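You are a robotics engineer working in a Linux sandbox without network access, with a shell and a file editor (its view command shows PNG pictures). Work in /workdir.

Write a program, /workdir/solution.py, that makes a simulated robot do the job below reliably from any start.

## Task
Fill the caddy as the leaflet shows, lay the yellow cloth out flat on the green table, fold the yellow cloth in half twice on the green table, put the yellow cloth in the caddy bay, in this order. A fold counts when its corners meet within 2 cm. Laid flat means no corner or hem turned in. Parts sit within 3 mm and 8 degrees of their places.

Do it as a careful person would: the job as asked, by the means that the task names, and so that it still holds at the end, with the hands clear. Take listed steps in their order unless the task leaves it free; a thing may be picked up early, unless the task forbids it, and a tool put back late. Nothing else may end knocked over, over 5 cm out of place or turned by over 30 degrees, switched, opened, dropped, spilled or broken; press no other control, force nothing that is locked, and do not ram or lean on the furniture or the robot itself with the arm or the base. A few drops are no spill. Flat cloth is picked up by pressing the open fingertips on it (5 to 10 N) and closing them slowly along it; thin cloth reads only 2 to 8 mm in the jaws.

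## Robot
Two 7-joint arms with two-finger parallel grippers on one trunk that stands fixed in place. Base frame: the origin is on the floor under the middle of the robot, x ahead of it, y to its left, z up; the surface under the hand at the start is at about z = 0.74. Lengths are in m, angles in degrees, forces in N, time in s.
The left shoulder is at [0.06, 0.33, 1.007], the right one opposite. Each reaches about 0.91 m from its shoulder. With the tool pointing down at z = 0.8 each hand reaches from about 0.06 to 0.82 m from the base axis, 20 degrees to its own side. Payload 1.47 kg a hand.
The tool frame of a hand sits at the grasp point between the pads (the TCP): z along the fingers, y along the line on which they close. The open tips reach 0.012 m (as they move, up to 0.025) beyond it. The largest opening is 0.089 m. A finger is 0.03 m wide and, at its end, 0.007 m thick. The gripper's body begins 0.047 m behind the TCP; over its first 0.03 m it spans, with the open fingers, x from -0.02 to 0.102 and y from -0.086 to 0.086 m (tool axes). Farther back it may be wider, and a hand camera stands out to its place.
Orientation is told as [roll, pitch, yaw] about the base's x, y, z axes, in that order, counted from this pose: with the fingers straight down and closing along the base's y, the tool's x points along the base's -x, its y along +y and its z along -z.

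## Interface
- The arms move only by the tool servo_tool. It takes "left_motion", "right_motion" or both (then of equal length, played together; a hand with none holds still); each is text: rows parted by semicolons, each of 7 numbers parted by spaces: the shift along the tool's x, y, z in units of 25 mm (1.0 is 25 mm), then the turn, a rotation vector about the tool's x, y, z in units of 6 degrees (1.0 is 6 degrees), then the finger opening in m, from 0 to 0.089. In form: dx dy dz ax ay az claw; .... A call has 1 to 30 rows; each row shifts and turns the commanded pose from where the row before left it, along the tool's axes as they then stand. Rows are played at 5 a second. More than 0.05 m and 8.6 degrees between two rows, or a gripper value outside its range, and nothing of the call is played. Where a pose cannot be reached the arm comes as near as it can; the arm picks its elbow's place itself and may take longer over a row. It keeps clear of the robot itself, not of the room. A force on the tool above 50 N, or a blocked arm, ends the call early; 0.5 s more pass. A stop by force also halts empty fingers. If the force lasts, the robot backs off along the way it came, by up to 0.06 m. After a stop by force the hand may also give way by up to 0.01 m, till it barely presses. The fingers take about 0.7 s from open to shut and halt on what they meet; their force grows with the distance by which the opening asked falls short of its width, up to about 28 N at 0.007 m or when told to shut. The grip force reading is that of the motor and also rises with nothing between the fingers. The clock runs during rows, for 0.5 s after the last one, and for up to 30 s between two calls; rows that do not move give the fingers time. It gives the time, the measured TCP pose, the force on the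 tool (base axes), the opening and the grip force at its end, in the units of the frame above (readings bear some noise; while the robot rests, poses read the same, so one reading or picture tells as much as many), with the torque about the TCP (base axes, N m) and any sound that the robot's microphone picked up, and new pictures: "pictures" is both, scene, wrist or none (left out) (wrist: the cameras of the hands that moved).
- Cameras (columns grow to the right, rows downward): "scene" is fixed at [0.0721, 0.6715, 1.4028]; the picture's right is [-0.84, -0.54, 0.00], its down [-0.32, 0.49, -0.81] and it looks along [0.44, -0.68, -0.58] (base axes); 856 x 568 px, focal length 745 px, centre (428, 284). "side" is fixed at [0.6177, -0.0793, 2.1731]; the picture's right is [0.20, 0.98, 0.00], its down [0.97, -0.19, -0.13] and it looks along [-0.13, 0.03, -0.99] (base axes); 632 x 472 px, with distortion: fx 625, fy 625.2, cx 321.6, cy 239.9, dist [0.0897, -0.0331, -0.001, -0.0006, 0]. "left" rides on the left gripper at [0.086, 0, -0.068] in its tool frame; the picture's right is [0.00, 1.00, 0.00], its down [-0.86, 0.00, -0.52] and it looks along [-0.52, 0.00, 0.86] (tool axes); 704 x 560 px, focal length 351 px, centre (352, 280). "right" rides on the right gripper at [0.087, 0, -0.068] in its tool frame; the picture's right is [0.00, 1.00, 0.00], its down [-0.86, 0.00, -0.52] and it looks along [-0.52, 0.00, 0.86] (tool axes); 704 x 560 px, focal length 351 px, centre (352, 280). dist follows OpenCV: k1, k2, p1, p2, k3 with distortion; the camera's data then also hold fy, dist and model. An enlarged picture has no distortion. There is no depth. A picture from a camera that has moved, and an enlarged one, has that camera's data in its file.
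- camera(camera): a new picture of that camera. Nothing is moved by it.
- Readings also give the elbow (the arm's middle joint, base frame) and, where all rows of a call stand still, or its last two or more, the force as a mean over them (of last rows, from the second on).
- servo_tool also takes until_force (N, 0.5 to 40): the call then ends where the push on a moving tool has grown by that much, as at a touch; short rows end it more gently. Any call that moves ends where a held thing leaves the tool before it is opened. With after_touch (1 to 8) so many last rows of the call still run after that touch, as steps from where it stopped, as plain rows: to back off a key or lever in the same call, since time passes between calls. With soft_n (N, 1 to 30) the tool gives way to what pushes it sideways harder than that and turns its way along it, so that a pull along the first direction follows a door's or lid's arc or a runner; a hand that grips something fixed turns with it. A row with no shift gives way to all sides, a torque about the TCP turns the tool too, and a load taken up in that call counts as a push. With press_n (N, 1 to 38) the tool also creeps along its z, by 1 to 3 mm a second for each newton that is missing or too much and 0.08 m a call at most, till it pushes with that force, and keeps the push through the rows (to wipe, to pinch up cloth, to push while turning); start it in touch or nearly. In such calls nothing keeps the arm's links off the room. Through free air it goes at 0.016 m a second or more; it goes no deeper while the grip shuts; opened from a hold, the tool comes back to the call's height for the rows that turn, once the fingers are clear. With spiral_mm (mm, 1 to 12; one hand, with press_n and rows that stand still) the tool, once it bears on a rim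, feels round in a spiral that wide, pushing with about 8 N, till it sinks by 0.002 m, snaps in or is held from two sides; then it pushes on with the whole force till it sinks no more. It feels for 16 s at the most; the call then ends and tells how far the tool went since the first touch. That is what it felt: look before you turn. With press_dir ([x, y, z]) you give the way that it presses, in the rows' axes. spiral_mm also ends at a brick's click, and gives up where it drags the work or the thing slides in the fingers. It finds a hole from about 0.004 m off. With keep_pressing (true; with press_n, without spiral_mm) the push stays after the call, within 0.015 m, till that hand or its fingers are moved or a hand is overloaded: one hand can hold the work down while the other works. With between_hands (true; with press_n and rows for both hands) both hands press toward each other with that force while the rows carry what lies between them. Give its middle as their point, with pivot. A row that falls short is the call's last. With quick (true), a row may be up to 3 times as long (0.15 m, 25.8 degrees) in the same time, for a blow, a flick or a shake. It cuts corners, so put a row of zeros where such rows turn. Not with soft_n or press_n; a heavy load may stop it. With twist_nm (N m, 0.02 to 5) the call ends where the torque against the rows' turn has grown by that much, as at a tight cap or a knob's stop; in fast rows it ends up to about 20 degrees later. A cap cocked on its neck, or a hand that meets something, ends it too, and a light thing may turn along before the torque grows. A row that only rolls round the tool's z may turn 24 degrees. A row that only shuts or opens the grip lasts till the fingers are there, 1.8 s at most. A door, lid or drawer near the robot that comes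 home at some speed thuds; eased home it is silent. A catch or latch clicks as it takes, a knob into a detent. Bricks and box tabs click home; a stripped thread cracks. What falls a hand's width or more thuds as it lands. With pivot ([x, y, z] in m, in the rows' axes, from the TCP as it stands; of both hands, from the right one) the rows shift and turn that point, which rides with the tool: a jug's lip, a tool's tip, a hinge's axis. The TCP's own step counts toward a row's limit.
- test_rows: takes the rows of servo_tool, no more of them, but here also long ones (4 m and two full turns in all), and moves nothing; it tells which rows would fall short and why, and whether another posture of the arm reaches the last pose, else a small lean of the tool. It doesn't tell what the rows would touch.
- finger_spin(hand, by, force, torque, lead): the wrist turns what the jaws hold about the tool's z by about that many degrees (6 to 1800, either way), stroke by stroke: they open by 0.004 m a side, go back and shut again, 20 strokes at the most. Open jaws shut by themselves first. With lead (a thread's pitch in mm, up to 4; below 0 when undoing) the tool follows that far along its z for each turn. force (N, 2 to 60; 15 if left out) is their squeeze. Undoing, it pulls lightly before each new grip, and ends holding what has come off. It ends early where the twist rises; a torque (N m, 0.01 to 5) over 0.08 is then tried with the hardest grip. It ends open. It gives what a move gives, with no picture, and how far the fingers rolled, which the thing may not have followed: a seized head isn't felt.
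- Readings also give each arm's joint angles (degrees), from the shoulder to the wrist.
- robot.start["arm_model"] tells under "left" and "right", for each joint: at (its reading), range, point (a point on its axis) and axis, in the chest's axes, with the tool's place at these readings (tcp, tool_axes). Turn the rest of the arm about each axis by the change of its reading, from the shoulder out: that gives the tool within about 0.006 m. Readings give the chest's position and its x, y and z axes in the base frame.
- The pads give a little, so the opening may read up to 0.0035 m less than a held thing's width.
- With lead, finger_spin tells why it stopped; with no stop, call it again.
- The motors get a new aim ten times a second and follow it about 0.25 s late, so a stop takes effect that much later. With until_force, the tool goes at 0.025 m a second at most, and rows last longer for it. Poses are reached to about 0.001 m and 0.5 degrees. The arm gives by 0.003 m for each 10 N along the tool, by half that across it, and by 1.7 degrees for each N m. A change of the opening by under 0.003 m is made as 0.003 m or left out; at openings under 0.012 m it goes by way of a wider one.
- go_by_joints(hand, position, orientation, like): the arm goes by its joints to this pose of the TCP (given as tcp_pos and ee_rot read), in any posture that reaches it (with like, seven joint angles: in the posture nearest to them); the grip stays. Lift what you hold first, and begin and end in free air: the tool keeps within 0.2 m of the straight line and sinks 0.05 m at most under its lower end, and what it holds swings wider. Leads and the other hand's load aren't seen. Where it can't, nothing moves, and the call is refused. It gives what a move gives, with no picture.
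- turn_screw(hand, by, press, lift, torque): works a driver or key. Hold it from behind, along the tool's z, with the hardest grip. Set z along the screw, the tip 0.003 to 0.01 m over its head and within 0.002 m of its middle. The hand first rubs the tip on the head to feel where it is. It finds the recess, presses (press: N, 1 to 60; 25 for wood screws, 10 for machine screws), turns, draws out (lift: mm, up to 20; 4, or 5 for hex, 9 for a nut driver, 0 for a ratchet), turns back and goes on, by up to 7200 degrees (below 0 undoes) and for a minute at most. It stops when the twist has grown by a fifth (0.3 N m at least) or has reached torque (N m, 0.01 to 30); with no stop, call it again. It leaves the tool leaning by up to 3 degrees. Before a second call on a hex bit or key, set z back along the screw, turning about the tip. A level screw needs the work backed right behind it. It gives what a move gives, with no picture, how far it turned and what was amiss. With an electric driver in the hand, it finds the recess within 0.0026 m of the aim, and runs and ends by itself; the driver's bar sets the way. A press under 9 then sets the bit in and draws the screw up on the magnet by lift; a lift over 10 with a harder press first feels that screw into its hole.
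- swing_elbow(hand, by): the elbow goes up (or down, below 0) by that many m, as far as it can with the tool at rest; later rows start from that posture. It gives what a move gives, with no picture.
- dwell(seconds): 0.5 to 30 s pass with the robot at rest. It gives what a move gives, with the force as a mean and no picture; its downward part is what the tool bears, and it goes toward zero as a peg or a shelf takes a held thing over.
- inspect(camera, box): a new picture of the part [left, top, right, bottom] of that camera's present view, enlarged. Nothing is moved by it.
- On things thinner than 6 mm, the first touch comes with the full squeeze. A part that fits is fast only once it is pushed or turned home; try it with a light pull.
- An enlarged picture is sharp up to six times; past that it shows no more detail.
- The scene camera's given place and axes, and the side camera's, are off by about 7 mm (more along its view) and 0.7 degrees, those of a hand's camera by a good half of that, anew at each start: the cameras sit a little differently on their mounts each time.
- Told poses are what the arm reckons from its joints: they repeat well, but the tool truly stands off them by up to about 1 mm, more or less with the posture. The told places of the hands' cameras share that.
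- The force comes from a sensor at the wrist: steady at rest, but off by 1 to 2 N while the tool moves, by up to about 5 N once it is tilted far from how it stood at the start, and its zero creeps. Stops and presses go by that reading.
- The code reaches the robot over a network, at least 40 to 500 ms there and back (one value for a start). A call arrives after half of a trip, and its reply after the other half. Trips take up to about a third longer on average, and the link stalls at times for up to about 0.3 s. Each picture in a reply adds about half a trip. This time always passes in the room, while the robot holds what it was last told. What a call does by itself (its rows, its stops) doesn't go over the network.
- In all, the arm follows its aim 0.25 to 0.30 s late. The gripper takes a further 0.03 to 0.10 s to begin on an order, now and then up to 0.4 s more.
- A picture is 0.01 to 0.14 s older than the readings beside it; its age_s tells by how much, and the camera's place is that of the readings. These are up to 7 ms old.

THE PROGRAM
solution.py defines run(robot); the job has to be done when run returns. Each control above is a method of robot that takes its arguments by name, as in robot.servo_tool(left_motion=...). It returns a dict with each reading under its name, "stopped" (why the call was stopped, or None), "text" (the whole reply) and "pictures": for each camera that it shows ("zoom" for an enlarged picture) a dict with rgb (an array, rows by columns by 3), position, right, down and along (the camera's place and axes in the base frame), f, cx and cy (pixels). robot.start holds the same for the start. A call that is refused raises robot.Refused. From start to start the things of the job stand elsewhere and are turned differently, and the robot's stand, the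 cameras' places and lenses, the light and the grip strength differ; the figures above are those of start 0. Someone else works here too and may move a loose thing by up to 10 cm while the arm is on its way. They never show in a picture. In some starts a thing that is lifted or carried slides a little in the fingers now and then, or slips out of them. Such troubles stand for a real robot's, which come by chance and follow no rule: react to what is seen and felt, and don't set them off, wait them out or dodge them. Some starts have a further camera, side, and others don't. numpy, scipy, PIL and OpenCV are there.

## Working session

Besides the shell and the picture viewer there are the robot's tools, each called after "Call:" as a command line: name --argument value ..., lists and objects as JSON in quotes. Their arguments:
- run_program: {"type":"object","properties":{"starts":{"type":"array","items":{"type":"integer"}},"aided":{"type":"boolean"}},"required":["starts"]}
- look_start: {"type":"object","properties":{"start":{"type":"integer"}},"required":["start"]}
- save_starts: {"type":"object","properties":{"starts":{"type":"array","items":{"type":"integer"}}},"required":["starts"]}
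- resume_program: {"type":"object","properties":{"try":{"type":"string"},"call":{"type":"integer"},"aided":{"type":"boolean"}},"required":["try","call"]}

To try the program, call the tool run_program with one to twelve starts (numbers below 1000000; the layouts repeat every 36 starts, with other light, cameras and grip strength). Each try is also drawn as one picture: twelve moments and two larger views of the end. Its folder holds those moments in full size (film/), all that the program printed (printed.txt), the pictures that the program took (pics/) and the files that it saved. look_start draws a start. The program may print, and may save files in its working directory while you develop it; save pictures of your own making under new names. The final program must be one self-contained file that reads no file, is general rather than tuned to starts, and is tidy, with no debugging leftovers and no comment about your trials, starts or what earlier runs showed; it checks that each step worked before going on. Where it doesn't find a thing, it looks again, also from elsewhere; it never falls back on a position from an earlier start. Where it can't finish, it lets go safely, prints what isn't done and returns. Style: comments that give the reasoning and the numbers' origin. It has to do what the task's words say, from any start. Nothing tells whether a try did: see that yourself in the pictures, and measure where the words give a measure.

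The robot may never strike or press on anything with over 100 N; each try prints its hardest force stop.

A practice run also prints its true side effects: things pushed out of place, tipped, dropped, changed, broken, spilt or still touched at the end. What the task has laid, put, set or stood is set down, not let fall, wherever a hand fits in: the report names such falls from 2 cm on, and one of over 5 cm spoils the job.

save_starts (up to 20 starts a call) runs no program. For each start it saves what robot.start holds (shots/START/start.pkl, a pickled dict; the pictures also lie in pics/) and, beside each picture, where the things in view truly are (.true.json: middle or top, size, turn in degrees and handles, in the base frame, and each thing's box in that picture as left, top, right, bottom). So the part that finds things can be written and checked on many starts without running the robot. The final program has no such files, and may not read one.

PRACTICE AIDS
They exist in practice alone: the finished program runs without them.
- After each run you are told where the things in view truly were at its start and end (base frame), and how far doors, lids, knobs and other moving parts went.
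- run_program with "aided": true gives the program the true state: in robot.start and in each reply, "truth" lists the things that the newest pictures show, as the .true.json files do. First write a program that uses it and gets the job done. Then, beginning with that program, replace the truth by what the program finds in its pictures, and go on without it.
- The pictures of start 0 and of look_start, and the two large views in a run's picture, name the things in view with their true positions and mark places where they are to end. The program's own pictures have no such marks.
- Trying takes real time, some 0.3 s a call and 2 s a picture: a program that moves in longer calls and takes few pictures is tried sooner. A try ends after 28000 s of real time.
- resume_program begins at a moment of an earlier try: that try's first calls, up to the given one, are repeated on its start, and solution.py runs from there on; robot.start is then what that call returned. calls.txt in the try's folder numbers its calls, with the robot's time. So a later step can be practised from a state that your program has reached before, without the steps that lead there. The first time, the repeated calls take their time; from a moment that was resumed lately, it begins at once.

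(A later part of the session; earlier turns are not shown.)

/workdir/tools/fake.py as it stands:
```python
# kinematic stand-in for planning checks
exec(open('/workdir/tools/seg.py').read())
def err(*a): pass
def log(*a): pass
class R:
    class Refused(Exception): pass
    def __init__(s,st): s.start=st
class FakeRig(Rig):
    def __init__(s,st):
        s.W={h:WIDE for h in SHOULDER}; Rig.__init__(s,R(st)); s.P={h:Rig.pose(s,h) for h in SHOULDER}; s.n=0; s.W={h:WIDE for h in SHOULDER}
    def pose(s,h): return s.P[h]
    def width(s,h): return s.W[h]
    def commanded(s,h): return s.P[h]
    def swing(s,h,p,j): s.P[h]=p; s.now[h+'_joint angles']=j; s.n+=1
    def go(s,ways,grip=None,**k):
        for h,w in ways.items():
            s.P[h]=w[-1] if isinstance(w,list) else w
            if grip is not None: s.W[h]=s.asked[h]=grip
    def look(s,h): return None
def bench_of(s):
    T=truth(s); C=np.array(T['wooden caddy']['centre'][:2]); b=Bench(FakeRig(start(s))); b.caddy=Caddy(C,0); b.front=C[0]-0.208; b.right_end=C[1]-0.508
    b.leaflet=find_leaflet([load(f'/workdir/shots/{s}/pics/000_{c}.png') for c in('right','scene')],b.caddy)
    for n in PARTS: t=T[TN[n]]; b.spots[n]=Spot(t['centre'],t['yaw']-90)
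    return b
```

```bash
cd /workdir && cat src/70_cloth.py src/80_handle.py
```

```text
# ---------------------------------------------------------------- seeing the cloth

SIDE = 0.295        # the flat cloth is a square of this side


def cross(a, b):
    return a[..., 0] * b[..., 1] - a[..., 1] * b[..., 0]


def left_of(direction):
    return np.array([-direction[1], direction[0]])


def line_through(points):
    """The middle of the points, their direction from first to last, and how far they stray."""
    middle = points.mean(0)
    direction = np.linalg.svd(points - middle, full_matrices=False)[2][0]
    direction = direction * np.sign(direction @ (points[-1] - points[0]))
    return middle, direction, np.abs(cross(direction, points - middle)).max()


def meeting(a, b):
    return a[0] + a[1] * cross(b[0] - a[0], b[1]) / (cross(a[1], b[1]) or 1e-9)


class Vertex:
    """A bend of the outline. A true corner that lies flat is sharp and square and has straight
    legs; 'clean' tells from 0 to 1 how much this one looks so."""

    def __init__(self, outline, index):
        self.index, self.xy = index, outline.points[index]
        before, after = (line_through(outline.stretch(index + a, index + b)) for a, b in ((-45, -7), (7, 45)))
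        self.angle = 180 - wrap(heading(after[1]) - heading(before[1]))
        self.inward = unit(left_of(before[1]) + left_of(after[1]))
        self.legs = [(-before[1], left_of(before[1])), (after[1], left_of(after[1]))]   # along each, and inward from it
        tip = meeting(before, after)
        blunt = np.linalg.norm(outline.points - tip, axis=1).min()
        self.clean = np.exp(-((self.angle - 90) / 16) ** 2 - (blunt / 0.007) ** 2 - (max(before[2], after[2]) / 0.003) ** 2)
        if self.clean > 0.4:
            self.xy = tip


class Outline:
    """The cloth as seen from above: points 1 mm apart that run round it anticlockwise."""

    def __init__(self, view, bench, z=TABLE + 0.002):
        corner = np.array([bench.front - 0.1, bench.caddy.xy[1] - 0.3])
        plan = view.from_above(cv2.GaussianBlur(view.masks["cloth"].astype(np.float32), (0, 0), 0.8), corner, (0.8, 1.1), z)
        mask = cv2.morphologyEx((plan > 0.5).astype(np.uint8), cv2.MORPH_OPEN, np.ones((3, 3)))
        contour = max(cv2.findContours(mask, cv2.RETR_EXTERNAL, cv2.CHAIN_APPROX_NONE)[0], key=cv2.contourArea, default=None)
        self.area = 0 if contour is None else cv2.contourArea(contour) * 1e-6
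        # Even in a tight crumple it covers 0.015 square metres.
        if self.area < 0.003:
            raise Trouble("the cloth was not seen")
        points = gaussian_filter1d(corner + 0.001 * contour[:, 0, ::-1], 1.0, axis=0, mode="wrap")
        points = points[::int(np.sign(cross(points, np.roll(points, -1, 0)).sum()))]
        way = np.concatenate([[0], np.cumsum(np.linalg.norm(np.diff(points, axis=0), axis=1))])
        self.points = np.column_stack([np.interp(np.arange(0, way[-1], 0.001), way, p) for p in points.T])
        self.middle = (self.points.min(0) + self.points.max(0)) / 2
        # The open fingers hide the picture's lower corners, and the gripper's body its foot.
        column, row = view.pixel(lifted(self.points, z)).T
        aside = np.abs(column - 352)
        self.whole = bool(np.all((aside < 348) & (row > 4) & (row < np.where(aside > 115, 335, 480))))
        ring = np.float32(self.points)[:, None]
        bends = sorted(np.linalg.norm(self.points - p, axis=1).argmin() for p in cv2.approxPolyDP(ring, 0.005, True)[:, 0])
        self.vertices = [v for v in (Vertex(self, i) for i in bends) if v.angle < 155]
        self.view, self.z = view, z

    def stretch(self, first, last):
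        """The points from one index on to another."""
        return self.points[(first + np.arange((last - first) % len(self.points) + 1)) % len(self.points)]

    def depth(self, xy):
        """How far inside the outline a place lies."""
        return cv2.pointPolygonTest(np.float32(self.points)[:, None], (float(xy[0]), float(xy[1])), True)

    def quad(self):
        """The corners at which its four sides would meet, and how far the outline strays from those sides."""
        box = cv2.boxPoints(cv2.minAreaRect(np.float32(self.points)))
        ends = sorted(np.linalg.norm(self.points - p, axis=1).argmin() for p in box)
        sides = [self.stretch(a, b) for a, b in zip(ends, np.roll(ends, -1))]
        if min(map(len, sides)) < 40:
            return box, np.inf
        lines = [line_through(side[15:-15]) for side in sides]
        corners = np.array([meeting(lines[i - 1], lines[i]) for i in range(4)])
        blunt = [np.linalg.norm(self.points - corner, axis=1).min() for corner in corners]
        return corners, max(blunt + [line[2] for line in lines])

    def is_flat(self):
        """A corner or hem that is turned in takes at least 15 mm, as the cloth bends no tighter."""
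        corners, stray = self.quad()
        sides = np.linalg.norm(corners - np.roll(corners, 1, 0), axis=1)
        return self.whole and stray < 0.008 and sides.min() > SIDE - 0.013 and self.area > 0.95 * SIDE ** 2

    def agrees_with(self, view, near):
        """Whether another picture shows the rim near this place where it was, within 8 mm."""
        inward = np.roll(self.points, -4, 0) - np.roll(self.points, 4, 0)
        inward = left_of(inward.T).T
        close = np.linalg.norm(self.points - near, axis=1) < 0.1
        seen = [view.pixel(lifted(self.points + side * inward, self.z))[close] for side in (1, -1)]
        free = np.maximum(seen[0][:, 1], seen[1][:, 1]) < 310
        inside, outside = (sample(view.masks["cloth"], pixels[free]) for pixels in seen)
        known = np.isfinite(inside + outside)
        return known.sum() < 15 or np.mean((inside - outside)[known]) > 0.4


def look_at_cloth(bench, near=None, distance=0.48, z=TABLE + 0.002):
    """The cloth's outline, from high enough above it that all of it shows."""
    outline = None
    home = np.array([bench.front + 0.18, bench.caddy.xy[1] + 0.35])
    target = home if near is None else near
    for distance, elsewhere in ((distance, (0, 0)), (0.52, (0.2, 0)), (0.56, (0, 0.25)), (0.56, (0, -0.3)), (0.5, (0, 0))):
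        try:
            outline = Outline(bench.look_at("left", lifted(target, TABLE), distance, 180, (352, 185)), bench, z)
            if outline.whole:
                break
            target = outline.middle
        except Trouble:
            target = home + elsewhere
    if outline is None:
        raise Trouble("the cloth was not found")
    return outline


# ---------------------------------------------------------------- holding the cloth

HANG = 0.33         # fingertips this high above the table let the cloth hang free from two corners


def holding(bench, hand, xy, height, yaw, lean=(0, 0)):
    """The pose with the fingertips so high above this place that is in reach and clear of
    things, leaning out no more than it has to."""
    points = hand_points(0.0)
    for angle, aside in product(range(0, 69, 4), (0, -25, 25)):
        pose = Pose((0, 0), 0, yaw, lean + angle * towards(azimuth(hand, xy) + aside))
        pose = pose.shifted(lifted(xy, 0) - pose.world((0, 0, TIP)))
        pose = pose.shifted((0, 0, TABLE + height - pose.world(points)[:, 2].min()))
        if stretch_of(hand, pose) < ARM - 0.02 and bench.clearance(pose.world(points)) > 0.008:
            return pose
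    raise Trouble("a place for the cloth is out of reach")


def arms_apart(bench, poses):
    """The gap between the two arms at these poses, each covered with a row of balls."""
    balls = []
    for hand, pose in poses.items():
        joints = bench.posture(hand, pose)
        if joints is None:
            return -np.inf
        elbow, wrist = bench.rig.arms[hand].forward(joints)[2][3:5]
        tool = pose.world([(0, 0, 0), (0, 0, -0.07), (0, 0, -0.15), (0, 0, -0.23), (0.09, 0, -0.07)])
        balls.append(np.vstack([tool, np.linspace(wrist, elbow, 4)]))
    radii = np.array([0.035, 0.062, 0.062, 0.065, 0.035, 0.06, 0.075, 0.09, 0.1])
    return (np.linalg.norm(balls[0][:, None] - balls[1], axis=2) - radii[:, None] - radii).min()


def as_ways(stations):
    return {hand: [poses[hand] for poses in stations] for hand in stations[0]}


class Pinch:
    """Where the fingers gather the cloth, the direction in which they close (into the cloth, if
    it is at the rim), and the opening from which they start."""

    def __init__(self, xy, across, opening):
        self.xy, self.across, self.opening = np.array(xy, float), unit(across), opening

    @classmethod
    def at_hem(cls, xy, inward, opening=0.026):
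        """With the outer finger just off the hem. The hem then stands up between the pads as a
        single flap, which leaves no crease and nothing that could get tucked in."""
        return cls(xy + (opening / 2 - 0.003) * inward, inward, opening)

    @classmethod
    def choices(cls, vertex, along):
        """The pinches at a vertex, those that close most squarely to this direction first. Where
        the cloth is rolled or lies in layers, it slides under a finger that stands beside it, so
        both fingers go on it."""
        if vertex.clean > 0.4:
            pinches = [cls.at_hem(vertex.xy + 0.018 * leg, inward) for leg, inward in vertex.legs]
            return sorted(pinches, key=lambda pinch: abs(pinch.across @ along))
        turns = [0] + sorted((40, -40), key=lambda turn: abs(turned(vertex.inward, turn) @ along))
        return [cls(vertex.xy + 0.028 * vertex.inward, turned(vertex.inward, turn), 0.04) for turn in turns]

    def poses(self, bench, hand):
        """The poses for it, each with its slant. A hand may slant about the line of the jaws
        alone, since both fingertips have to bear on the table; they then do so with a corner."""
        if self.xy[0] - abs(self.across[0]) * self.opening / 2 < bench.front + 0.004:
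            return []
        floor = BAY_FLOOR if bench.caddy.in_bay(self.xy) > 0 else TABLE
        points, found = hand_points(self.opening), []
        for yaw, slant in product(yaw_choices(hand, self.xy, heading(self.across) - 90), (0, 9, -9, 18, -18, 27, -27, 36, -36)):
            pose = Pose((0, 0), 0, yaw, slant * towards(yaw))
            pose = pose.shifted(lifted(self.xy, 0) - pose.world((np.clip(slant / 2500, -0.01, 0.01), 0, TIP)))
            pose = pose.shifted((0, 0, floor - pose.world(points)[:, 2].min()))
            if stretch_of(hand, pose.shifted((0, 0, 0.07))) < ARM - 0.012 and bench.clearance(pose.world(points)) > 0.006:
                found.append((abs(slant), pose))
        return found

    def pose(self, bench, hand, yaw):
        """The most upright pose for it near this yaw."""
        for _, pose in sorted(self.poses(bench, hand), key=lambda option: option[0] + 0.1 * abs(option[1].yaw - yaw)):
            if bench.posture(hand, pose) is not None:
                return pose
        raise Trouble("the cloth is out of reach")


def has_cloth(rig, hand):
    """Empty jaws read 0; a single layer reads 1.5 mm."""
    return rig.asked[hand] == 0 and rig.width(hand) > 0.0007


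def check_grip(rig, hands):
    if not all(has_cloth(rig, hand) for hand in hands):
        raise Trouble("the cloth is not in the fingers")


def hover(bench, pinches, poses):
    for hand in sorted(poses):
        bench.travel(hand, poses[hand].shifted((0, 0, 0.06)), pinches[hand].opening)


def gather(rig, poses, openings, layers):
    """Presses the open fingertips on the cloth, shuts them and lifts them a little. The push stays
    when its call ends, so two hands can pin the cloth before either draws at it. Layers slide on
    each other unless they are pressed with the full 10 N and gathered slowly."""
    rig.check(rig.go({hand: pose.shifted((0, 0, 0.02)) for hand, pose in poses.items()}, speed=0.1))
    for hand, pose in poses.items():
        rig.go({hand: pose.shifted((0, 0, 0.001))}, grip=openings[hand], speed=0.025, until_force=5)
        shares = (1, 1, 1) + (SLOW if layers > 1 else ())
        rig.fingers([hand], [share * openings[hand] for share in shares], press_n=10 if layers > 1 else 6,
                    press_dir=[float(v) for v in pose.axes.T @ (0, 0, -1)])
    rig.fingers(list(poses), [0.0])
    log('   SHUT',[(h,rig.width(h),rig.now[h+'_grasp_force'],float(rig.force(h)[2])) for h in poses]) #D
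    # Friction on the table may stall the fingers; they close fully once the push is off.
    rig.go({hand: [rig.pose(hand).shifted((0, 0, up)) for up in (0.004, 0.004, 0.022)] for hand in poses}, speed=0.05)
    rig.aim.update({hand: None for hand in poses})


def take_hold(bench, pinches, poses, deeper=0.012, layers=1):
    """Pinches the cloth from above; a hand that comes up empty tries again, farther in."""
    rig, empty = bench.rig, poses
    gather(rig, poses, {hand: pinch.opening for hand, pinch in pinches.items()}, layers)
    log('   GRIP',[(h,rig.width(h),rig.now[h+'_grasp_force'],pinches[h].opening,round(np.linalg.norm(poses[h].lean))) for h in poses]) #D
    for _ in range(2):
        empty = {hand: pose.shifted(lifted(deeper * pinches[hand].across, 0)) for hand, pose in empty.items() if not has_cloth(rig, hand)}
        if empty and min(bench.clearance(pose.world(hand_points(0.04))) for pose in empty.values()) > 0.002:
            rig.fingers(list(empty), [0.04] * 2)
            gather(rig, empty, dict.fromkeys(empty, 0.04), layers)
            log('   REGRIP',[(h,rig.width(h),rig.now[h+'_grasp_force']) for h in empty]) #D
    check_grip(rig, poses)


def release(rig, hands, outward, sweep=0.035):
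    """The gathered cloth stands up between the fingers; the inner one strokes it flat on its way out."""
    rig.fingers(hands, [0.014] * 3)
    rig.go({hand: rig.commanded(hand).shifted(lifted(sweep * outward, 0)) for hand in hands}, grip=0.024, speed=0.06)
    rig.go({hand: rig.commanded(hand).shifted((0, 0, 0.05)) for hand in hands}, speed=0.12)


def stand_back(bench):
    """The right hand waits above the caddy's bay, out of the left camera's way."""
    xy = bench.caddy.xy + (-0.12, -0.08)
    if bench.rig.pose("right").p[1] > xy[1] + 0.03:
        bench.travel("right", reaching("right", xy, 0.96, np.clip(bench.rig.pose("right").yaw, -270, -60), 0.04))


def trail(bench, hand):
    """Lets the cloth hang from one hand and lays it out towards the caddy, so that the held point
    comes to lie where the right hand reaches it. Gives that place."""
    rig, end = bench.rig, np.array([bench.front + 0.17, bench.caddy.xy[1] + 0.2])
    # By one corner it hangs 0.38 m long. The last 0.08 m drag it, which unrolls a tucked-in tip.
    course = ((0.46, 0.42), (0.45, 0.39), (0.33, 0.31), (0.16, 0.14), (0.03, 0.03), (0, 0.008))
    yaw, now = 180 if hand == "left" else -180, rig.pose(hand)
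    for share in (1, 0.7, 0.4, 0.1):
        try:
            up = holding(bench, hand, np.maximum(now.p[:2], (bench.front + 0.06, -1)), max(0.25, now.p[2] - TABLE - TIP), now.yaw)
            way = [up] + [holding(bench, hand, end + (0, share * behind), height, yaw) for behind, height in course]
        except Trouble:
            continue
        rig.check(rig.go({hand: way}, speed=0.2))
        release(rig, [hand], towards(-90))
        return end
    raise Trouble("there is no room to lay the cloth")


def put_down(bench):
    """After a mishap: lays down what either hand still holds, and lets go."""
    rig = bench.rig
    hands = [hand for hand in SHOULDER if has_cloth(rig, hand)]
    if hands and rig.pose(hands[0]).p[2] > TABLE + 0.08:
        try:
            if hands[0] == "left":
                rig.fingers(["right"], [0.03] * 2)
                stand_back(bench)
            else:
                park(bench, "left")
            trail(bench, hands[0])
        except Trouble:
            pass
    for hand in SHOULDER:
        if has_cloth(rig, hand):
            rig.go({hand: rig.pose(hand).at(TABLE + TIP + 0.01)}, speed=0.025, until_force=4)
            rig.fingers([hand], [0.03] * 3)
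            rig.go({hand: rig.pose(hand).shifted((0, 0, 0.06))})


# ---------------------------------------------------------------- laying it flat

def rate_corners(outline, held):
    """Rates from 0 to 1 how surely each vertex is a true corner: by its look, by the rating that
    it had when it was last held, and by having hung lowest, which only a corner can do."""
    for vertex in outline.vertices:
        vertex.corner = vertex.clean
    for xy, corner in held:
        vertex = min(outline.vertices, key=lambda v: np.linalg.norm(v.xy - xy) + 3e-4 * v.angle)
        if np.linalg.norm(vertex.xy - xy) < 0.07:
            vertex.corner = max(vertex.corner, 0.7 * corner)
    if held:
        vertex = max(outline.vertices, key=lambda v: min(np.linalg.norm(v.xy - xy) for xy, _ in held))
        vertex.corner = 0.5 + 0.5 * vertex.corner


def drag_out(bench, outline, tried):
    """Lifts the cloth by its most promising tip and lays it out from there."""
    def promise(vertex):
        again = sum(np.linalg.norm(vertex.xy - xy) < 0.03 for xy in tried)
        return np.linalg.norm(vertex.xy - outline.points.mean(0)) + 0.06 * vertex.corner - 3e-4 * vertex.angle - 0.02 * again

    for vertex in sorted(outline.vertices, key=promise, reverse=True):
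        for pinch in Pinch.choices(vertex, left_of(vertex.inward)):
            try:
                poses = {"left": pinch.pose(bench, "left", 180)}
            except Trouble:
                continue
            tried.append(vertex.xy)
            show(outline,'drag',[pinch]) #D
            hover(bench, {"left": pinch}, poses)
            take_hold(bench, {"left": pinch}, poses)
            return [(trail(bench, "left"), vertex.corner)]
    raise Trouble("the cloth is out of reach")


def abreast(bench, right, across, height, yaws, leans=None):
    """Poses for both hands, the left one so far across from the right one. Under 0.22 m apart
    the left hand leans away from the right one's camera."""
    leans = leans or dict.fromkeys(SHOULDER, np.zeros(2))
    away = unit(across) * np.clip(450 * (0.22 - np.linalg.norm(across)), 0, 30)
    return {"right": holding(bench, "right", right, height, yaws["right"], leans["right"]),
            "left": holding(bench, "left", np.add(right, across), height, yaws["left"], leans["left"] - away)}


def lane(bench, corner):
    """Where the right hand lays the cloth: its y, and the x at which it ends. Unless that hand
    holds a corner, up to 0.08 m of cloth spread beyond it, towards the caddy."""
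    def cost(option):
        aside, ahead = option
        try:
            lean = holding(bench, "right", (bench.front + ahead, bench.caddy.xy[1] + aside), 0.005, -90).lean
        except Trouble:
            return np.inf
        # The leaflet must leave room for both hands' last stroke.
        stroke = [Pose((bench.front + ahead + 0.035, bench.caddy.xy[1] + aside + y), TABLE + TIP, -90) for y in np.arange(0.03, 0.39, 0.07)]
        cramped = min(bench.clearance(pose.world(hand_points(0.024))) for pose in stroke) < 0.012
        return 0.003 * max(np.linalg.norm(lean) - 24, 0) + cramped - ahead - 0.6 * aside

    aside, ahead = min(product((0.185,) if corner > 0.6 else (0.2, 0.23, 0.26), (0.28, 0.3, 0.315, 0.33)), key=cost)
    return bench.caddy.xy[1] + aside, bench.front + ahead


class Lift:
    """Both hands take the cloth up from their pinches and turn it till it hangs across the
    table's front edge."""

    def __init__(self, pinches, poses, ends):
        self.pinches, self.poses, self.ends = pinches, poses, ends
        self.across = pinches["left"].xy - pinches["right"].xy
        self.span, self.turn = np.linalg.norm(self.across), wrap(90 - heading(self.across))
        # The right hand's camera has to point away from the tall parts in the caddy.
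        self.yaws = {"right": -90, "left": min((90, 270), key=lambda yaw: abs(yaw - poses["left"].yaw - self.turn))}
        self.twist = sum(abs(poses[hand].yaw + self.turn - self.yaws[hand]) for hand in poses)

    def stations(self, bench, y):
        first, last = self.pinches["right"].xy + self.across / 2, np.array([max(bench.front + 0.05, 0.3), y + self.span / 2])
        stations = []
        for t, height in ((0, 0.08), (0.15, 0.2), (0.4, 0.29), (0.7, HANG), (1, HANG)):
            across = turned(self.across, t * self.turn)
            yaws = {hand: (1 - t) * pose.yaw + t * self.yaws[hand] for hand, pose in self.poses.items()}
            leans = {hand: max(0, 1 - 1.5 * t) * pose.lean for hand, pose in self.poses.items()}
            stations.append(abreast(bench, first + t * (last - first) - across / 2, across, height, yaws, leans))
            if arms_apart(bench, stations[-1]) < 0.01:
                raise Trouble("the arms would meet")
        return stations


def edges_of(outline):
    """The nearly straight pieces of the outline that are long enough to lift the cloth by, with
    their worth, the best first. A whole hem from corner to corner is worth most."""
    edges = []
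    for a, b in product(outline.vertices, repeat=2):
        length = np.linalg.norm(b.xy - a.xy)
        if 0.19 < length < SIDE + 0.025:
            stray = np.abs(cross(unit(b.xy - a.xy), outline.stretch(a.index, b.index) - a.xy)).max()
            if stray < 0.04:
                whole = np.exp(-((length - SIDE) / 0.02) ** 2) * max(a.corner, b.corner)
                worth = sum(v.corner + 0.3 * (v.angle < 110) for v in (a, b)) + 0.4 * whole + min(length, SIDE) / 0.2 - stray / 0.03
                edges.append((worth, a, b))
    return sorted(edges, key=lambda edge: -edge[0])


def plan_lift(bench, a, b):
    """The handiest way to lift the cloth by these two vertices, with its stations and lane, or None."""
    lifts = []
    for right, left in ((a, b), (b, a)):
        if left.xy[1] - right.xy[1] > -0.07:
            # In degrees of the wrists' twist: a second choice of pinch costs 200, a degree of slant 6.
            holds = [[(200 * rank + 6 * slant, pinch, pose) for rank, pinch in enumerate(Pinch.choices(vertex, unit(b.xy - a.xy)))
                      for slant, pose in pinch.poses(bench, hand)] for hand, vertex in (("right", right), ("left", left))]
            for r, l in product(*holds):
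                lift = Lift({"right": r[1], "left": l[1]}, {"right": r[2], "left": l[2]}, {"right": right, "left": left})
                lifts.append((r[0] + l[0] + lift.twist, lift))
    for _, lift in sorted(lifts, key=lambda option: option[0])[:150]:
        if arms_apart(bench, lift.poses) > 0.01:
            y, last = lane(bench, lift.ends["right"].corner)
            try:
                return lift, lift.stations(bench, y), y, last
            except Trouble:
                continue
    return None


def lay_out(bench, lift, stations, y, last):
    """Hangs the cloth between both hands and draws it over the table's front edge onto the table,
    which smooths out all that trails behind the hands."""
    rig, span = bench.rig, lift.span
    hover(bench, lift.pinches, lift.poses)
    take_hold(bench, lift.pinches, lift.poses)
    rig.check(rig.go(as_ways(stations), speed=0.2))
    check_grip(rig, SHOULDER)
    right, left = lift.ends["right"], lift.ends["left"]
    if min(right.clean, left.clean) < 0.4 or np.linalg.norm(right.xy - left.xy) < SIDE - 0.015:
        # There may be slack between such holds, up to the cloth's diagonal.
        rig.go({"left": rig.commanded("left").shifted((0, 0.38 - span, 0))}, speed=0.025, until_force=3)
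        span = rig.pose("left").world((0, 0, TIP))[1] - y - 0.008
        log('   STRETCH',lift.span,span) #D
        check_grip(rig, SHOULDER)
    first = max(bench.front - 0.03, 0.25)
    course = ((first, HANG), (first, HANG - 0.06), (first + 0.05, HANG - 0.12), (last - 0.08, 0.045), (last - 0.02, 0.012), (last, 0.005))
    way = [abreast(bench, (x, y), (0, span), height, lift.yaws) for x, height in course]
    rig.check(rig.go(as_ways(way), speed=0.15))
    log('   LAID',[rig.width(h) for h in SHOULDER],[rig.pose(h).lean for h in SHOULDER],[rig.is_at(h,way[-1][h]) for h in SHOULDER],y-bench.caddy.xy[1],last-bench.front) #D
    release(rig, list(SHOULDER), towards(0))
    return [(np.array([last, y]), right.corner), (np.array([last, y + span]), left.corner)]


def lay_flat(bench, good_enough):
    """Lifts and lays the cloth, each time by better holds, till it lies as a whole square."""
    held, tried, idle, best = [], [], 0, 0
    for _ in range(ROUNDS):
        stand_back(bench)
        outline = look_at_cloth(bench)
        log('STATE',outline.area,cloth_truth()[1],outline.whole,outline.quad()[1],outline.is_flat(),cloth_truth()[0].round(3).tolist()) #D
        print('%.0f'%(100*cloth_truth()[1]),end=' ') #D
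        if outline.is_flat() and good_enough(outline):
            show(outline,'flat') #D
            return outline
        rate_corners(outline, held)
        # Some ways of lying double come back after every lift; a drag by one tip gets out of them.
        idle = 0 if outline.area > best + 0.003 else idle + 1
        best = max(best, outline.area)
        edges = edges_of(outline)[:6] if outline.area > 0.026 and (idle < 3 or outline.area > 0.07) else []
        try:
            plan = next(filter(None, (plan_lift(bench, a, b) for _, a, b in edges)), None)
            log('   EDGES',[('%.2f'%w,a.xy.round(2).tolist(),b.xy.round(2).tolist(),'*'*bool(plan and {a,b}==set(plan[0].ends.values()))) for w,a,b in edges]) #D
            if plan:
                show(outline,'lift',plan[0].pinches.values()) #D
                held = lay_out(bench, *plan)
            else:
                held, best = drag_out(bench, outline, tried), 0
        except Trouble as trouble:
            log('TROUBLE',str(trouble)); print('!',str(trouble)[:24],end=' ') #D
            put_down(bench)
    raise Trouble("it did not come to lie flat")
```

```bash
cd /workdir && cat src/85_fold.py src/dbg.py exp4.py exp5.py && cat src/50_bench.py
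```

```text
# ---------------------------------------------------------------- folding it and putting it away

def corners_from(outline, direction):
    """The outline's four corners, anticlockwise; the first two end the side that faces this way."""
    corners = outline.quad()[0]
    return np.roll(corners, -np.argmax((corners + np.roll(corners, -1, 0)) @ direction), 0)


def reach_for(bench, outline, pinches, poses, layers):
    """Takes hold of cloth that lies neatly, after a last look from just above it."""
    hover(bench, pinches, poses)
    if not outline.agrees_with(bench.rig.look("left"), pinches["left"].xy):
        raise Trouble("the cloth is not where it was")
    take_hold(bench, pinches, poses, 0.002, layers)


class Fold:
    """The cloth is taken up along its middle line, so that both halves hang side by side with
    their corners together, and is then laid down with that line leading. The hands first go
    back by so much, and end so high that the layers fit under them."""

    def __init__(self, bench, pinches, yaws, direction, back, layers):
        self.pinches, self.direction, self.layers = pinches, direction, layers
        self.poses = {hand: pinch.pose(bench, hand, yaws[hand]) for hand, pinch in pinches.items()}
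        # A half hangs 0.13 m below the fingertips. The last 0.03 m drag it straight.
        course = ((back, 0.1), (0, 0.15), (0.02, 0.13), (0.08, 0.085), (0.14, 0.03), (0.18, 0.002 + 0.006 * layers))
        self.way = [{hand: holding(bench, hand, pinches[hand].xy + (ahead - back) * direction, height, pose.yaw, pose.lean)
                     for hand, pose in self.poses.items()} for ahead, height in course]
        if len(pinches) == 2 and min(arms_apart(bench, poses) for poses in [self.poses] + self.way) < 0.01:
            raise Trouble("the arms would meet")

    def make(self, bench, outline):
        """Gives the outline of the folded cloth."""
        rig = bench.rig
        show(outline,'fold',self.pinches.values()) #D
        reach_for(bench, outline, self.pinches, self.poses, self.layers)
        rig.check(rig.go(as_ways(self.way[:2]), speed=0.1, settle=1))
        check_grip(rig, self.pinches)
        rig.check(rig.go(as_ways(self.way[2:]), speed=0.1, settle=1))
        end = np.mean([pose.world((0, 0, TIP))[:2] for pose in self.way[-1].values()], 0)
        release(rig, list(self.pinches), self.direction)
        stand_back(bench)
        return look_at_cloth(bench, end - 0.07 * self.direction, 0.4, TABLE + 0.005)


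def first_fold(bench, outline):
    """Both hands take the middles of the side hems; the fold comes to lie towards the robot."""
    near_left, near_right, far_right, far_left = corners_from(outline, towards(180))
    right, left = (near_right + far_right) / 2, (near_left + far_left) / 2
    along = unit(left - right)
    pinches = {"right": Pinch(right + 0.02 * along, left_of(along), 0.036), "left": Pinch(left - 0.02 * along, left_of(along), 0.036)}
    return Fold(bench, pinches, {"right": -90, "left": 270}, left_of(along), 0.09, 1)


def second_fold(bench, outline):
    """Two hands don't fit side by side on the strip, so the left one takes its very middle."""
    corners = corners_from(outline, towards(90))
    direction = unit(corners[0] + corners[1] - corners[2] - corners[3])
    return Fold(bench, {"left": Pinch(corners.mean(0), direction, OPEN2)}, {"left": 180}, direction, 0.06, 2)


def can_fold(bench, outline):
    try:
        return bool(first_fold(bench, outline))
    except Trouble:
        return False


def into_bay(bench, outline):
    """Takes the folded cloth by its closed edge, which holds all four layers, and draws it over
    the caddy's wall into the bay, so that it trails flat behind the hand."""
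    rig, caddy = bench.rig, bench.caddy
    a, b = corners_from(outline, towards(90))[:2]
    pinch = Pinch.at_hem((a + b) / 2, left_of(unit(b - a)), 0.04)
    pose = pinch.pose(bench, "left", 180)
    # The hand ends 0.056 m short of the far wall, which leaves room for its last stroke.
    course = ((0.2, 0.17), (0.15, 0.15), (0.06, 0.11), (-0.01, 0.07), (-0.045, 0.035), (-0.06, 0.02))
    way = [holding(bench, "left", caddy.world(BAY_MIDDLE + (0, y)), height, 180 + caddy.angle) for y, height in course]
    show(outline,'stow',[pinch]) #D
    reach_for(bench, outline, {"left": pinch}, {"left": pose}, 4)
    rig.check(rig.go({"left": [holding(bench, "left", pinch.xy + 0.1 * pinch.across, 0.17, pose.yaw), way[0]]}, speed=0.1, settle=1))
    check_grip(rig, ["left"])
    rig.look('left'); log('  HANG',cloth_truth()[0].round(3).tolist()); save('hang',rig.robot.camera(camera='scene')['pictures']['scene']['rgb']) #D
    rig.check(rig.go({"left": way[1:]}, speed=0.1, settle=1))
    release(rig, ["left"], towards(caddy.angle - 90), 0.02)
    return look_at_cloth(bench, caddy.world(BAY_MIDDLE), 0.34, BAY_FLOOR + 0.005)

# ---- debugging layer
import os, json
LOG=open('log.txt','w')
def log(*a):
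    LOG.write(' '.join(('%.4f'%x if isinstance(x,float) else np.array2string(x,precision=4,suppress_small=True,max_line_width=200) if isinstance(x,np.ndarray) else str(x)) for x in a)+'\n'); LOG.flush()
class Spy:
    def __init__(s,robot): s.r=robot; s.start=robot.start; s.Refused=robot.Refused; s.n=0; s.truth={}; s.clock=0; s.take(robot.start)
    def take(s,r):
        for t in r.get('truth',[]): s.truth[t['name']]=t
        s.clock=r.get('clock',s.clock)
    def __getattr__(s,name):
        f=getattr(s.r,name)
        def g(**k):
            r=f(**k); s.n+=1; s.take(r)
            hs=[h for h in('left','right') if h+'_motion' in k or k.get('hand')==h]
            o=' '.join('%s=%s'%(a,b) for a,b in k.items() if not a.endswith('_motion'))
            if name!='test_rows':
                log('  #%d %.1f %s %s'%(s.n,s.clock,name[:6],o),*['%s n%d p%s r%s F%s w%.4f g%.0f j7=%.0f e%s'%(h[0],k.get(h+'_motion','').count(';')+1,r[h+'_tcp_pos'],r[h+'_ee_rot'],r[h+'_contact_force'],r[h+'_grip_width'],r[h+'_grasp_force'],r[h+'_joint angles'][6],np.round(r[h+'_elbow'],2)) for h in hs if h+'_tcp_pos' in r],*(['STOP',r['stopped']] if r.get('stopped') else []),
                    *[l for l in r['text'].split('\n') if ('short' in l or 'sound' in l or 'heard' in l) and name=='servo_tool'])
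            return r
        return g
SPY=None
def cloth_truth():
    c=SPY.truth.get('yellow cloth') if SPY else None
    return (np.array(c['own_corners']),c['lies_open']) if c else (None,None)
NS=[0]
def save(name,img):
    NS[0]+=1; cv2.imwrite('d%02d_%s.jpg'%(NS[0],name),np.ascontiguousarray(img[...,::-1]))
TN={'black jar':'black cream jar','brown jar':'brown cream jar','red jar':'red cream jar','dauber':'round dauber','cleaner bottle':'small cleaner bottle','spray can':'proofing spray can','suede pack':'suede rubber pack','lace pack':'lace pack'}
def err(name,p):
    t=SPY.truth.get(TN[name])
    if not t: return '%.4f,%.4f'%tuple(p.xy)
    return '(%.1f,%.1f%s)'%(*(1000*(p.xy-t['centre'][:2])),',%.1f'%wrap(p.angle+90-t['yaw'],180) if PARTS[name].box else '')
def inhand(name,grasp,bench):
    t=SPY.truth.get(TN[name])
    if not t: return ''
    ps=bench.rig.pose('right'); s=Spot(t['centre'],0,t['centre'][2]-PARTS[name].height/2)
    return 'off%s tilt%s yaw%s'%(np.round(1000*(ps.p-grasp.pose(s,ps.yaw).p),1),t.get('tilt'),t['yaw'])
def show(o,name,pinches=(),marks=()):
    c=SPY.truth['wooden caddy']['centre'][:2]+np.array([-0.25,0.06]) if name[:3]!='bay' else SPY.truth['wooden caddy']['centre'][:2]+np.array([-0.25,-0.3])
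    im=np.clip(o.view.from_above(o.view.image,c,(0.48,0.62),o.z)*1.3,0,255).astype(np.uint8); px=lambda q:tuple(int(v) for v in((np.array(q[:2])-c)*1000)[::-1])
    for v in o.vertices: cv2.circle(im,px(v.xy),3,(0,0,255),-1); cv2.putText(im,'%.0f'%(v.clean*10),px(v.xy-0.02*v.inward),0,0.7,(0,0,255),2)
    tc,op=cloth_truth()
    if tc is not None:
        for q in tc: cv2.circle(im,px(q),7,(255,0,0),2)
        cv2.putText(im,'%.2f A%.4f'%(op,o.area),(5,470),0,0.9,(255,255,255),2)
    for m,col in zip(pinches,((255,0,255),(0,255,255))):
        u=m.across; v=left_of(u)
        for sg in(-1,1): cv2.line(im,px(m.xy+sg*u*m.opening/2-v*0.015),px(m.xy+sg*u*m.opening/2+v*0.015),col,3)
    save(name,im)
def cloth_bench(robot):
    """bench for cloth-only experiments"""
    rig=Rig(robot); bench=Bench(rig)
    for n in PARTS: t=SPY.truth[TN[n]]; bench.spots[n]=Spot(t['centre'],t['yaw']-90); bench.trust[n]=1
    views=search_caddy(bench)[1:]; bench.leaflet=find_leaflet(views,bench.caddy)
    C=np.array(SPY.truth['wooden caddy']['centre'][:2]); bench.front=C[0]-0.208; bench.right_end=C[1]-0.508
    park(bench,'right'); views=calibrate(bench,'left'); bench.leaflet=find_leaflet(views,bench.caddy) or bench.leaflet
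    bench.stowed=set(PARTS); bench.spots={}
    return bench
def gaps(o,tag):
    q,st=o.quad(); c=cloth_truth()[0]; iu=np.triu_indices(4,1)
    d=np.linalg.norm(c[:,None]-c,axis=2)[iu]; d2=np.linalg.norm(c[:,None,:2]-c[:,:2],axis=2)[iu]; k=np.argsort(d); k=k[:2] if tag=='F1' else k[-1:]
    log('STATE',tag,o.area,st,o.whole,np.linalg.norm(q-np.roll(q,1,0),axis=1),'3d',d[k],'2d',d2[k],c.round(3).tolist()); print(tag,np.round(1000*d[k]),np.round(1000*d2[k]),end=' ')

ROUNDS=12
def run(robot):
    global SPY,VAR,SLOW,OPEN2
    SPY=robot=Spy(robot); VAR=layout()
    SLOW=(0.8,0.6,0.4,0.2) if VAR%2 else (); OPEN2=0.055 if VAR%4<2 else 0.045
    try:
        bench=cloth_bench(robot)
        o=lay_flat(bench,lambda o:can_fold(bench,o))
        o=first_fold(bench,o).make(bench,o); gaps(o,'F1')
        o=second_fold(bench,o).make(bench,o); gaps(o,'F2')
        park(bench,'right')
        o=into_bay(bench,o); gaps(o,'BAY'); show(o,'bay')
    except Trouble as t: print('TROUBLE',t); put_down(bench)

ROUNDS=12
def run(robot):
    global SPY
    SPY=robot=Spy(robot); bench=resumed(robot); rig=bench.rig
    o=look_at_cloth(bench,np.array([0.43,0.245]),0.4,TABLE+0.005); q=corners_from(o,towards(90)); d=unit(q[0]+q[1]-q[2]-q[3]); m=q.mean(0)
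    V=[(0.045,7,1),(0.045,10,0),(0.045,3,0),(0.045,7,8),(0.065,7,1),(0.045,14,1)]
    k=0
    for a in (0,0.07,-0.07,0.035):
        for b in (0,0.042,-0.042):
            op,f,mode=V[(k+k//6*2)%6]; k+=1
            p=Pinch(m+a*d+b*left_of(d),d,op).pose(bench,'left',180)
            if k==1: bench.travel('left',p.shifted((0,0,0.03)),op)
            rig.go({'left':[p.shifted((0,0,0.03)),p.shifted((0,0,0.004))]},grip=op,speed=0.12); rig.look('left'); c0=cloth_truth()[0]
            rig.fingers(['left'],[op]*3+([] if mode==0 else list(np.linspace(op,0,mode+1)[1:])+[0.0]),press_n=f)
            if mode==0: rig.fingers(['left'],[0.0])
            fz=rig.force('left')[2]; rig.fingers(['left'],[0.0]*2); rig.look('left')
            log('GRIP',op,f,mode,'w',rig.width('left'),rig.now['left_grasp_force'],fz,np.round(1000*(cloth_truth()[0]-c0)[:,:2]@d))
            rig.fingers(['left'],[op]*4); rig.go({'left':rig.pose('left').shifted((0,0,0.03))}); rig.aim['left']=None
    show(look_at_cloth(bench),'end')


# ---------------------------------------------------------------- what stands where, and ways round it

CAMERA = np.array([0.086, 0.0, -0.068])     # a hand camera's place in the tool frame


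def tip_reach(opening):
    """The fingers swing on links: the tips lie 0.012 m beyond the TCP when wide open."""
    return TIP - 0.013 * (max(opening - 0.012, 0) / 0.077) ** 2


def hand_points(opening):
    """Points on the hand's outside, in the tool frame, measured in enlarged pictures of it."""
    fingers = [(x, side * (opening / 2 + out), tip_reach(opening) - back) for side in (-1, 1) for x in (-0.015, 0, 0.015)
               for out, back in ((0, 0), (0.007, 0), (0.014, 0.008), (0.014, 0.025), (0.017, 0.044), (0.033, 0.054), (0.047, 0.068))]
    body = [(x, y, z) for x, z in ((-0.02, -0.045), (0.03, -0.045), (-0.033, -0.1), (0.036, -0.1))
            for y in np.linspace(-0.052, 0.052, 7)]
    fittings = [(x, y, z) for y in (-0.02, 0, 0.02) for x, z in
                ((-0.058, -0.08), (-0.04, -0.08), (0.055, -0.085), (0.072, -0.06), (0.09, -0.047), (0.11, -0.06), (0.11, -0.09))]
    return np.vstack([fingers, body, fittings] + [lifted(rim((0.06,), 8)[0], z) for z in (-0.17, -0.26)])


class Bench:
    """What has been seen on the table, and the moves that keep clear of it."""

    def __init__(self, rig):
        self.rig = rig
        self.caddy = self.leaflet = self.front = self.right_end = None
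        self.spots = {}         # parts that stand on the table
        self.trust = {}         # how well each was seen there
        self.mirages = []       # places at which a close look did not show the part after all
        self.stowed = set()     # parts that sit in the caddy

    def seat(self, name):
        return Spot(self.caddy.hole(name), self.caddy.angle, self.caddy.top - PARTS[name].depth)

    def gaps(self, points, without=None):
        """How far each point is from the things that stand on the table and from the wall
        (a little less than that near their edges)."""
        def solid(spot, half, top):
            d = np.abs(turned(points[:, :2] - spot.xy, -spot.angle))
            return np.maximum(np.hypot(*d.T) - half[0] if len(half) == 1 else (d - half).max(1), points[:, 2] - top)

        spots = {**self.spots, **{name: self.seat(name) for name in self.stowed}}
        gaps = [solid(s, PARTS[n].half, s.z + PARTS[n].height) for n, s in spots.items() if n != without]
        # The caddy's top is known to a millimetre, so the fingertips may come nearer to it.
        gaps.append(np.maximum(solid(self.caddy, CADDY_HALF, self.caddy.top - 0.008), self.caddy.in_bay(points)))
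        if self.leaflet:
            back, side = turned(points[:, :2] - self.leaflet.xy, -self.leaflet.angle).T
            up = points[:, 2] - TABLE
            gaps.append(np.max([up * SHEET_UP[0] - back * SHEET_UP[2], np.abs(side) - SHEET_HALF, -back,
                                up - SHEET_LENGTH * SHEET_UP[2], back - SHEET_DEPTH], 0) - 0.005)
        if self.right_end:
            gaps.append(points[:, 1] - (self.right_end - 0.085))    # the wall stands 0.09 m past the table's end
        return np.min(gaps, 0)

    def clearance(self, points, without=None):
        """The least gap of a hand's points, the arms' own feet (0.075 m in radius) included."""
        feet = min(np.hypot(*(points[:, :2] - shoulder[:2]).T).min() for shoulder in SHOULDER.values()) - 0.075
        return min(self.gaps(points, without).min(), feet)

    def arm_clearance(self, hand, joints):
        """The housings stand up to 0.11 m round the elbow, 0.09 m round the forearm and 0.06 m round the wrist."""
        elbow, wrist = self.rig.arms[hand].forward(joints)[2][3:5]
        return (self.gaps(np.array([elbow, (elbow + wrist) / 2, wrist])) - (0.11, 0.09, 0.06)).min()

    def posture(self, hand, pose):
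        """Joint angles for this pose at which the arm's links are free, or None."""
        joints = self.rig.arms[hand].solve(pose)
        return joints if joints is not None and self.arm_clearance(hand, joints) > 0.005 else None

    def way(self, hand, goal, points, without=None):
        """Poses with their joint angles: up, across at the lowest level that clears everything
        (if need be by way of the free space near the shoulder), to above the goal."""
        arm, start = self.rig.arms[hand], self.rig.commanded(hand)
        # A way that starts nearer to something than the margin need only not get nearer still.
        best = (min(0.004, self.clearance(start.world(points[points[:, 2] < -0.04]), without) - 0.001), None)

        def raised(pose, level):
            """The pose with its lowest point up at the level, or as near to it as the arm reaches."""
            for lift in np.arange(max(0, level - pose.world(points)[:, 2].min()), -0.01, -0.01):
                higher = pose.at(pose.p[2] + max(lift, 0))
                joints = self.posture(hand, higher)
                if joints is not None:
                    return higher, joints
            return pose, self.rig.joints(hand) if pose is start else None

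        def room(a, b):
            along = a + np.linspace(0, 1, 3 + int(np.abs(b - a).max() / 4))[1:, None] * (b - a)
            swept = np.vstack([tcp + points @ tool.T for tcp, tool, _, _ in map(arm.forward, along)])
            return min(self.clearance(swept, without), swept[:, 2].min() - TABLE, self.arm_clearance(hand, (a + b) / 2) + 0.01)

        # A part whose place is not sure might stand anywhere.
        lowest = max([0.05] + [PARTS[n].height + 0.02 for n in set(PARTS) - self.stowed if self.trust.get(n, 0) < SURE])
        middle = start.mix(goal, 0.5)
        hub = SHOULDER[hand][:2] + 0.42 * towards(azimuth(hand, middle.p))
        for stops in ([], [Pose(hub, TABLE, middle.yaw)], [Pose(hub, TABLE, p.yaw, p.lean) for p in (start, goal)]):
            for level in np.arange(TABLE + lowest, TABLE + 0.3, 0.02):
                corners = [raised(pose, level) for pose in (start, *stops, goal)]
                if all(joints is not None for _, joints in corners):
                    gap = min(room(a[1], b[1]) for a, b in zip(corners, corners[1:]))
                    if gap >= 0.015:
                        return corners
                    best = max(best, (gap, corners), key=lambda b: b[0])
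        return best[1]

    def travel(self, hand, goal, opening=None, load=None, without=None):
        """Takes the hand, with the points of its load, to the goal."""
        rig = self.rig
        # The fingers narrow on the way up, and widen only on the way down.
        narrower = opening is not None and opening < rig.width(hand) - 0.003
        points = hand_points(opening if narrower else rig.width(hand))
        corners = self.way(hand, goal, points if load is None else np.vstack([points, load]), without)
        if corners is None:
            raise Trouble("there is no free way")
        if narrower or corners[0][0].p[2] > rig.commanded(hand).p[2] + 0.002:
            rig.check(rig.go({hand: corners[0][0]}, grip=opening if narrower else None))
        for pose, joints in corners[1:]:
            rig.check(rig.swing(hand, pose, joints))
        if corners[-1][0].p[2] > goal.p[2] + 0.001 or (opening is not None and opening != rig.asked[hand]):
            rig.check(rig.go({hand: goal}, grip=opening, settle=1))
        if not rig.is_at(hand, goal, 0.006):
            raise Trouble("the hand fell short")

    def viewpoint(self, hand, target, distance, yaw, pixel):
        """The least leaning pose, near this yaw, that shows the target at about this pixel
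        (the fingers hide the rows past 330), or None."""
        cos, sin = towards(31.2)        # the camera looks in by this angle; its focal length is 351 px
        aside, down = (pixel[0] - 352) / 351, (pixel[1] - 280) / 351
        spot = CAMERA + distance * unit([-sin - down * cos, aside, cos - down * sin])
        for turn in (0, 25, -25, 50, -50, 90, -90):
            for angle in range(0, 51, 5):
                pose = Pose((0, 0), 0, yaw + turn, angle * towards(azimuth(hand, target)))
                pose = pose.shifted(target - pose.world(spot))
                if (stretch_of(hand, pose) < ARM - 0.02 and self.clearance(pose.world(hand_points(WIDE))) > 0.02
                        and self.posture(hand, pose) is not None):
                    return pose
        return None

    def look_at(self, hand, target, distance, yaw, pixel=(352, 170), opening=WIDE):
        pose = self.viewpoint(hand, np.asarray(target, float), distance, yaw, pixel)
        if pose is None:
            raise Trouble("there is no place to look from")
        self.travel(hand, pose, opening)
        return self.rig.look(hand)
```

```bash
cd /workdir && ls tools && cat tools/rows.py tools/cl.py tools/resume.py && ls runs | tail -30 && cat start0/pics/000_scene.true.json 2>/dev/null | head -60
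```

```text
build.sh
cl.py
fake.py
gather.py
last.sh
mont.py
resume.py
rows.py
see.sh
seg.py
tab.py
tr.py
import sys,glob,cv2,numpy as np
# rows.py out run width starts...
out,run,w=sys.argv[1],sys.argv[2],int(sys.argv[3]); R=[]
for s in sys.argv[4:]:
    fs=sorted(glob.glob(f'/workdir/runs/{run}_start{s}/d*.jpg')); t=[]
    for f in fs:
        im=cv2.imread(f); im=cv2.resize(im,(w,int(w*0.774)),interpolation=cv2.INTER_AREA); cv2.putText(im,s+' '+f.split('/')[-1][1:-4],(3,14),0,0.5,(0,255,255),1); t.append(im)
    n=1900//w
    for i in range(0,len(t),n): R.append(np.hstack(t[i:i+n]))
W=max(r.shape[1] for r in R); cv2.imwrite(out,np.vstack([np.pad(r,((0,2),(0,W-r.shape[1]),(0,0))) for r in R]))
exec(open('/workdir/tools/fake.py').read())
def show(*a,**k): pass
def states(run,tag='STATE'):
    s=int(run.split('start')[1])%36; b=bench_of(s); b.stowed=set(PARTS); b.spots={}
    T=open(run+'/log.txt').read(); m=np.array(re.search(r'CAL left \[[^]]*\] \S+ \S+ \[([^]]*)\]',T).group(1).split(),float)
    out=[]
    for n,cam,png,fol in shots_of(run):
        l=[x for x in fol if x.startswith(tag)]
        if l: out.append((load(png,mount=m),np.array(eval(l[0][l[0].index('[['):]))))
    return b,out
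# resume.py run -> src snippet with what a resumed try needs
import sys,re,pickle,numpy as np
exec(open('/workdir/tools/fake.py').read())
run=sys.argv[1]; s=int(run.split('start')[1])%36; st=start(s); b=bench_of(s); T=open(f'/workdir/runs/{run}/log.txt').read()
m={h:[float(x) for x in g.split()] for h,g in re.findall(r'CAL (\w+) \[[^]]*\] \S+ \S+ \[([^]]*)\]',T)}
import json
print('RES=',json.loads(json.dumps(dict(arm=st['arm_model'],chest=st['chest position'],mount=m,caddy=list(b.caddy.xy),leaf=[*b.leaflet.xy,b.leaflet.angle]),default=lambda a:np.array(a).tolist())))
print('''
def resumed(robot):
    robot.start=dict(robot.start); robot.start.setdefault('arm_model',RES['arm']); robot.start.setdefault('chest position',RES['chest'])
    rig=Rig(robot); b=Bench(rig); b.caddy=Caddy(RES['caddy'],0); b.leaflet=Spot(RES['leaf'][:2],RES['leaf'][2]); b.front=b.caddy.xy[0]-0.208; b.right_end=b.caddy.xy[1]-0.508
    b.stowed=set(PARTS); robot.truth.setdefault('wooden caddy',{'centre':RES['caddy']})
    for h,m in RES['mount'].items(): rig.mount[h]=np.array(m)
    return b
''')
014_start1
014_start10
014_start13
014_start17
014_start20
014_start22
014_start27
014_start3
014_start31
014_start32
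014_start6
015_start17
016_start17
017_start17
018_start17
019_start17
020_start17
021_start17
022_start0
022_start1
022_start14
022_start19
022_start22
022_start25
022_start3
022_start30
022_start31
022_start32
022_start5
022_start8
```

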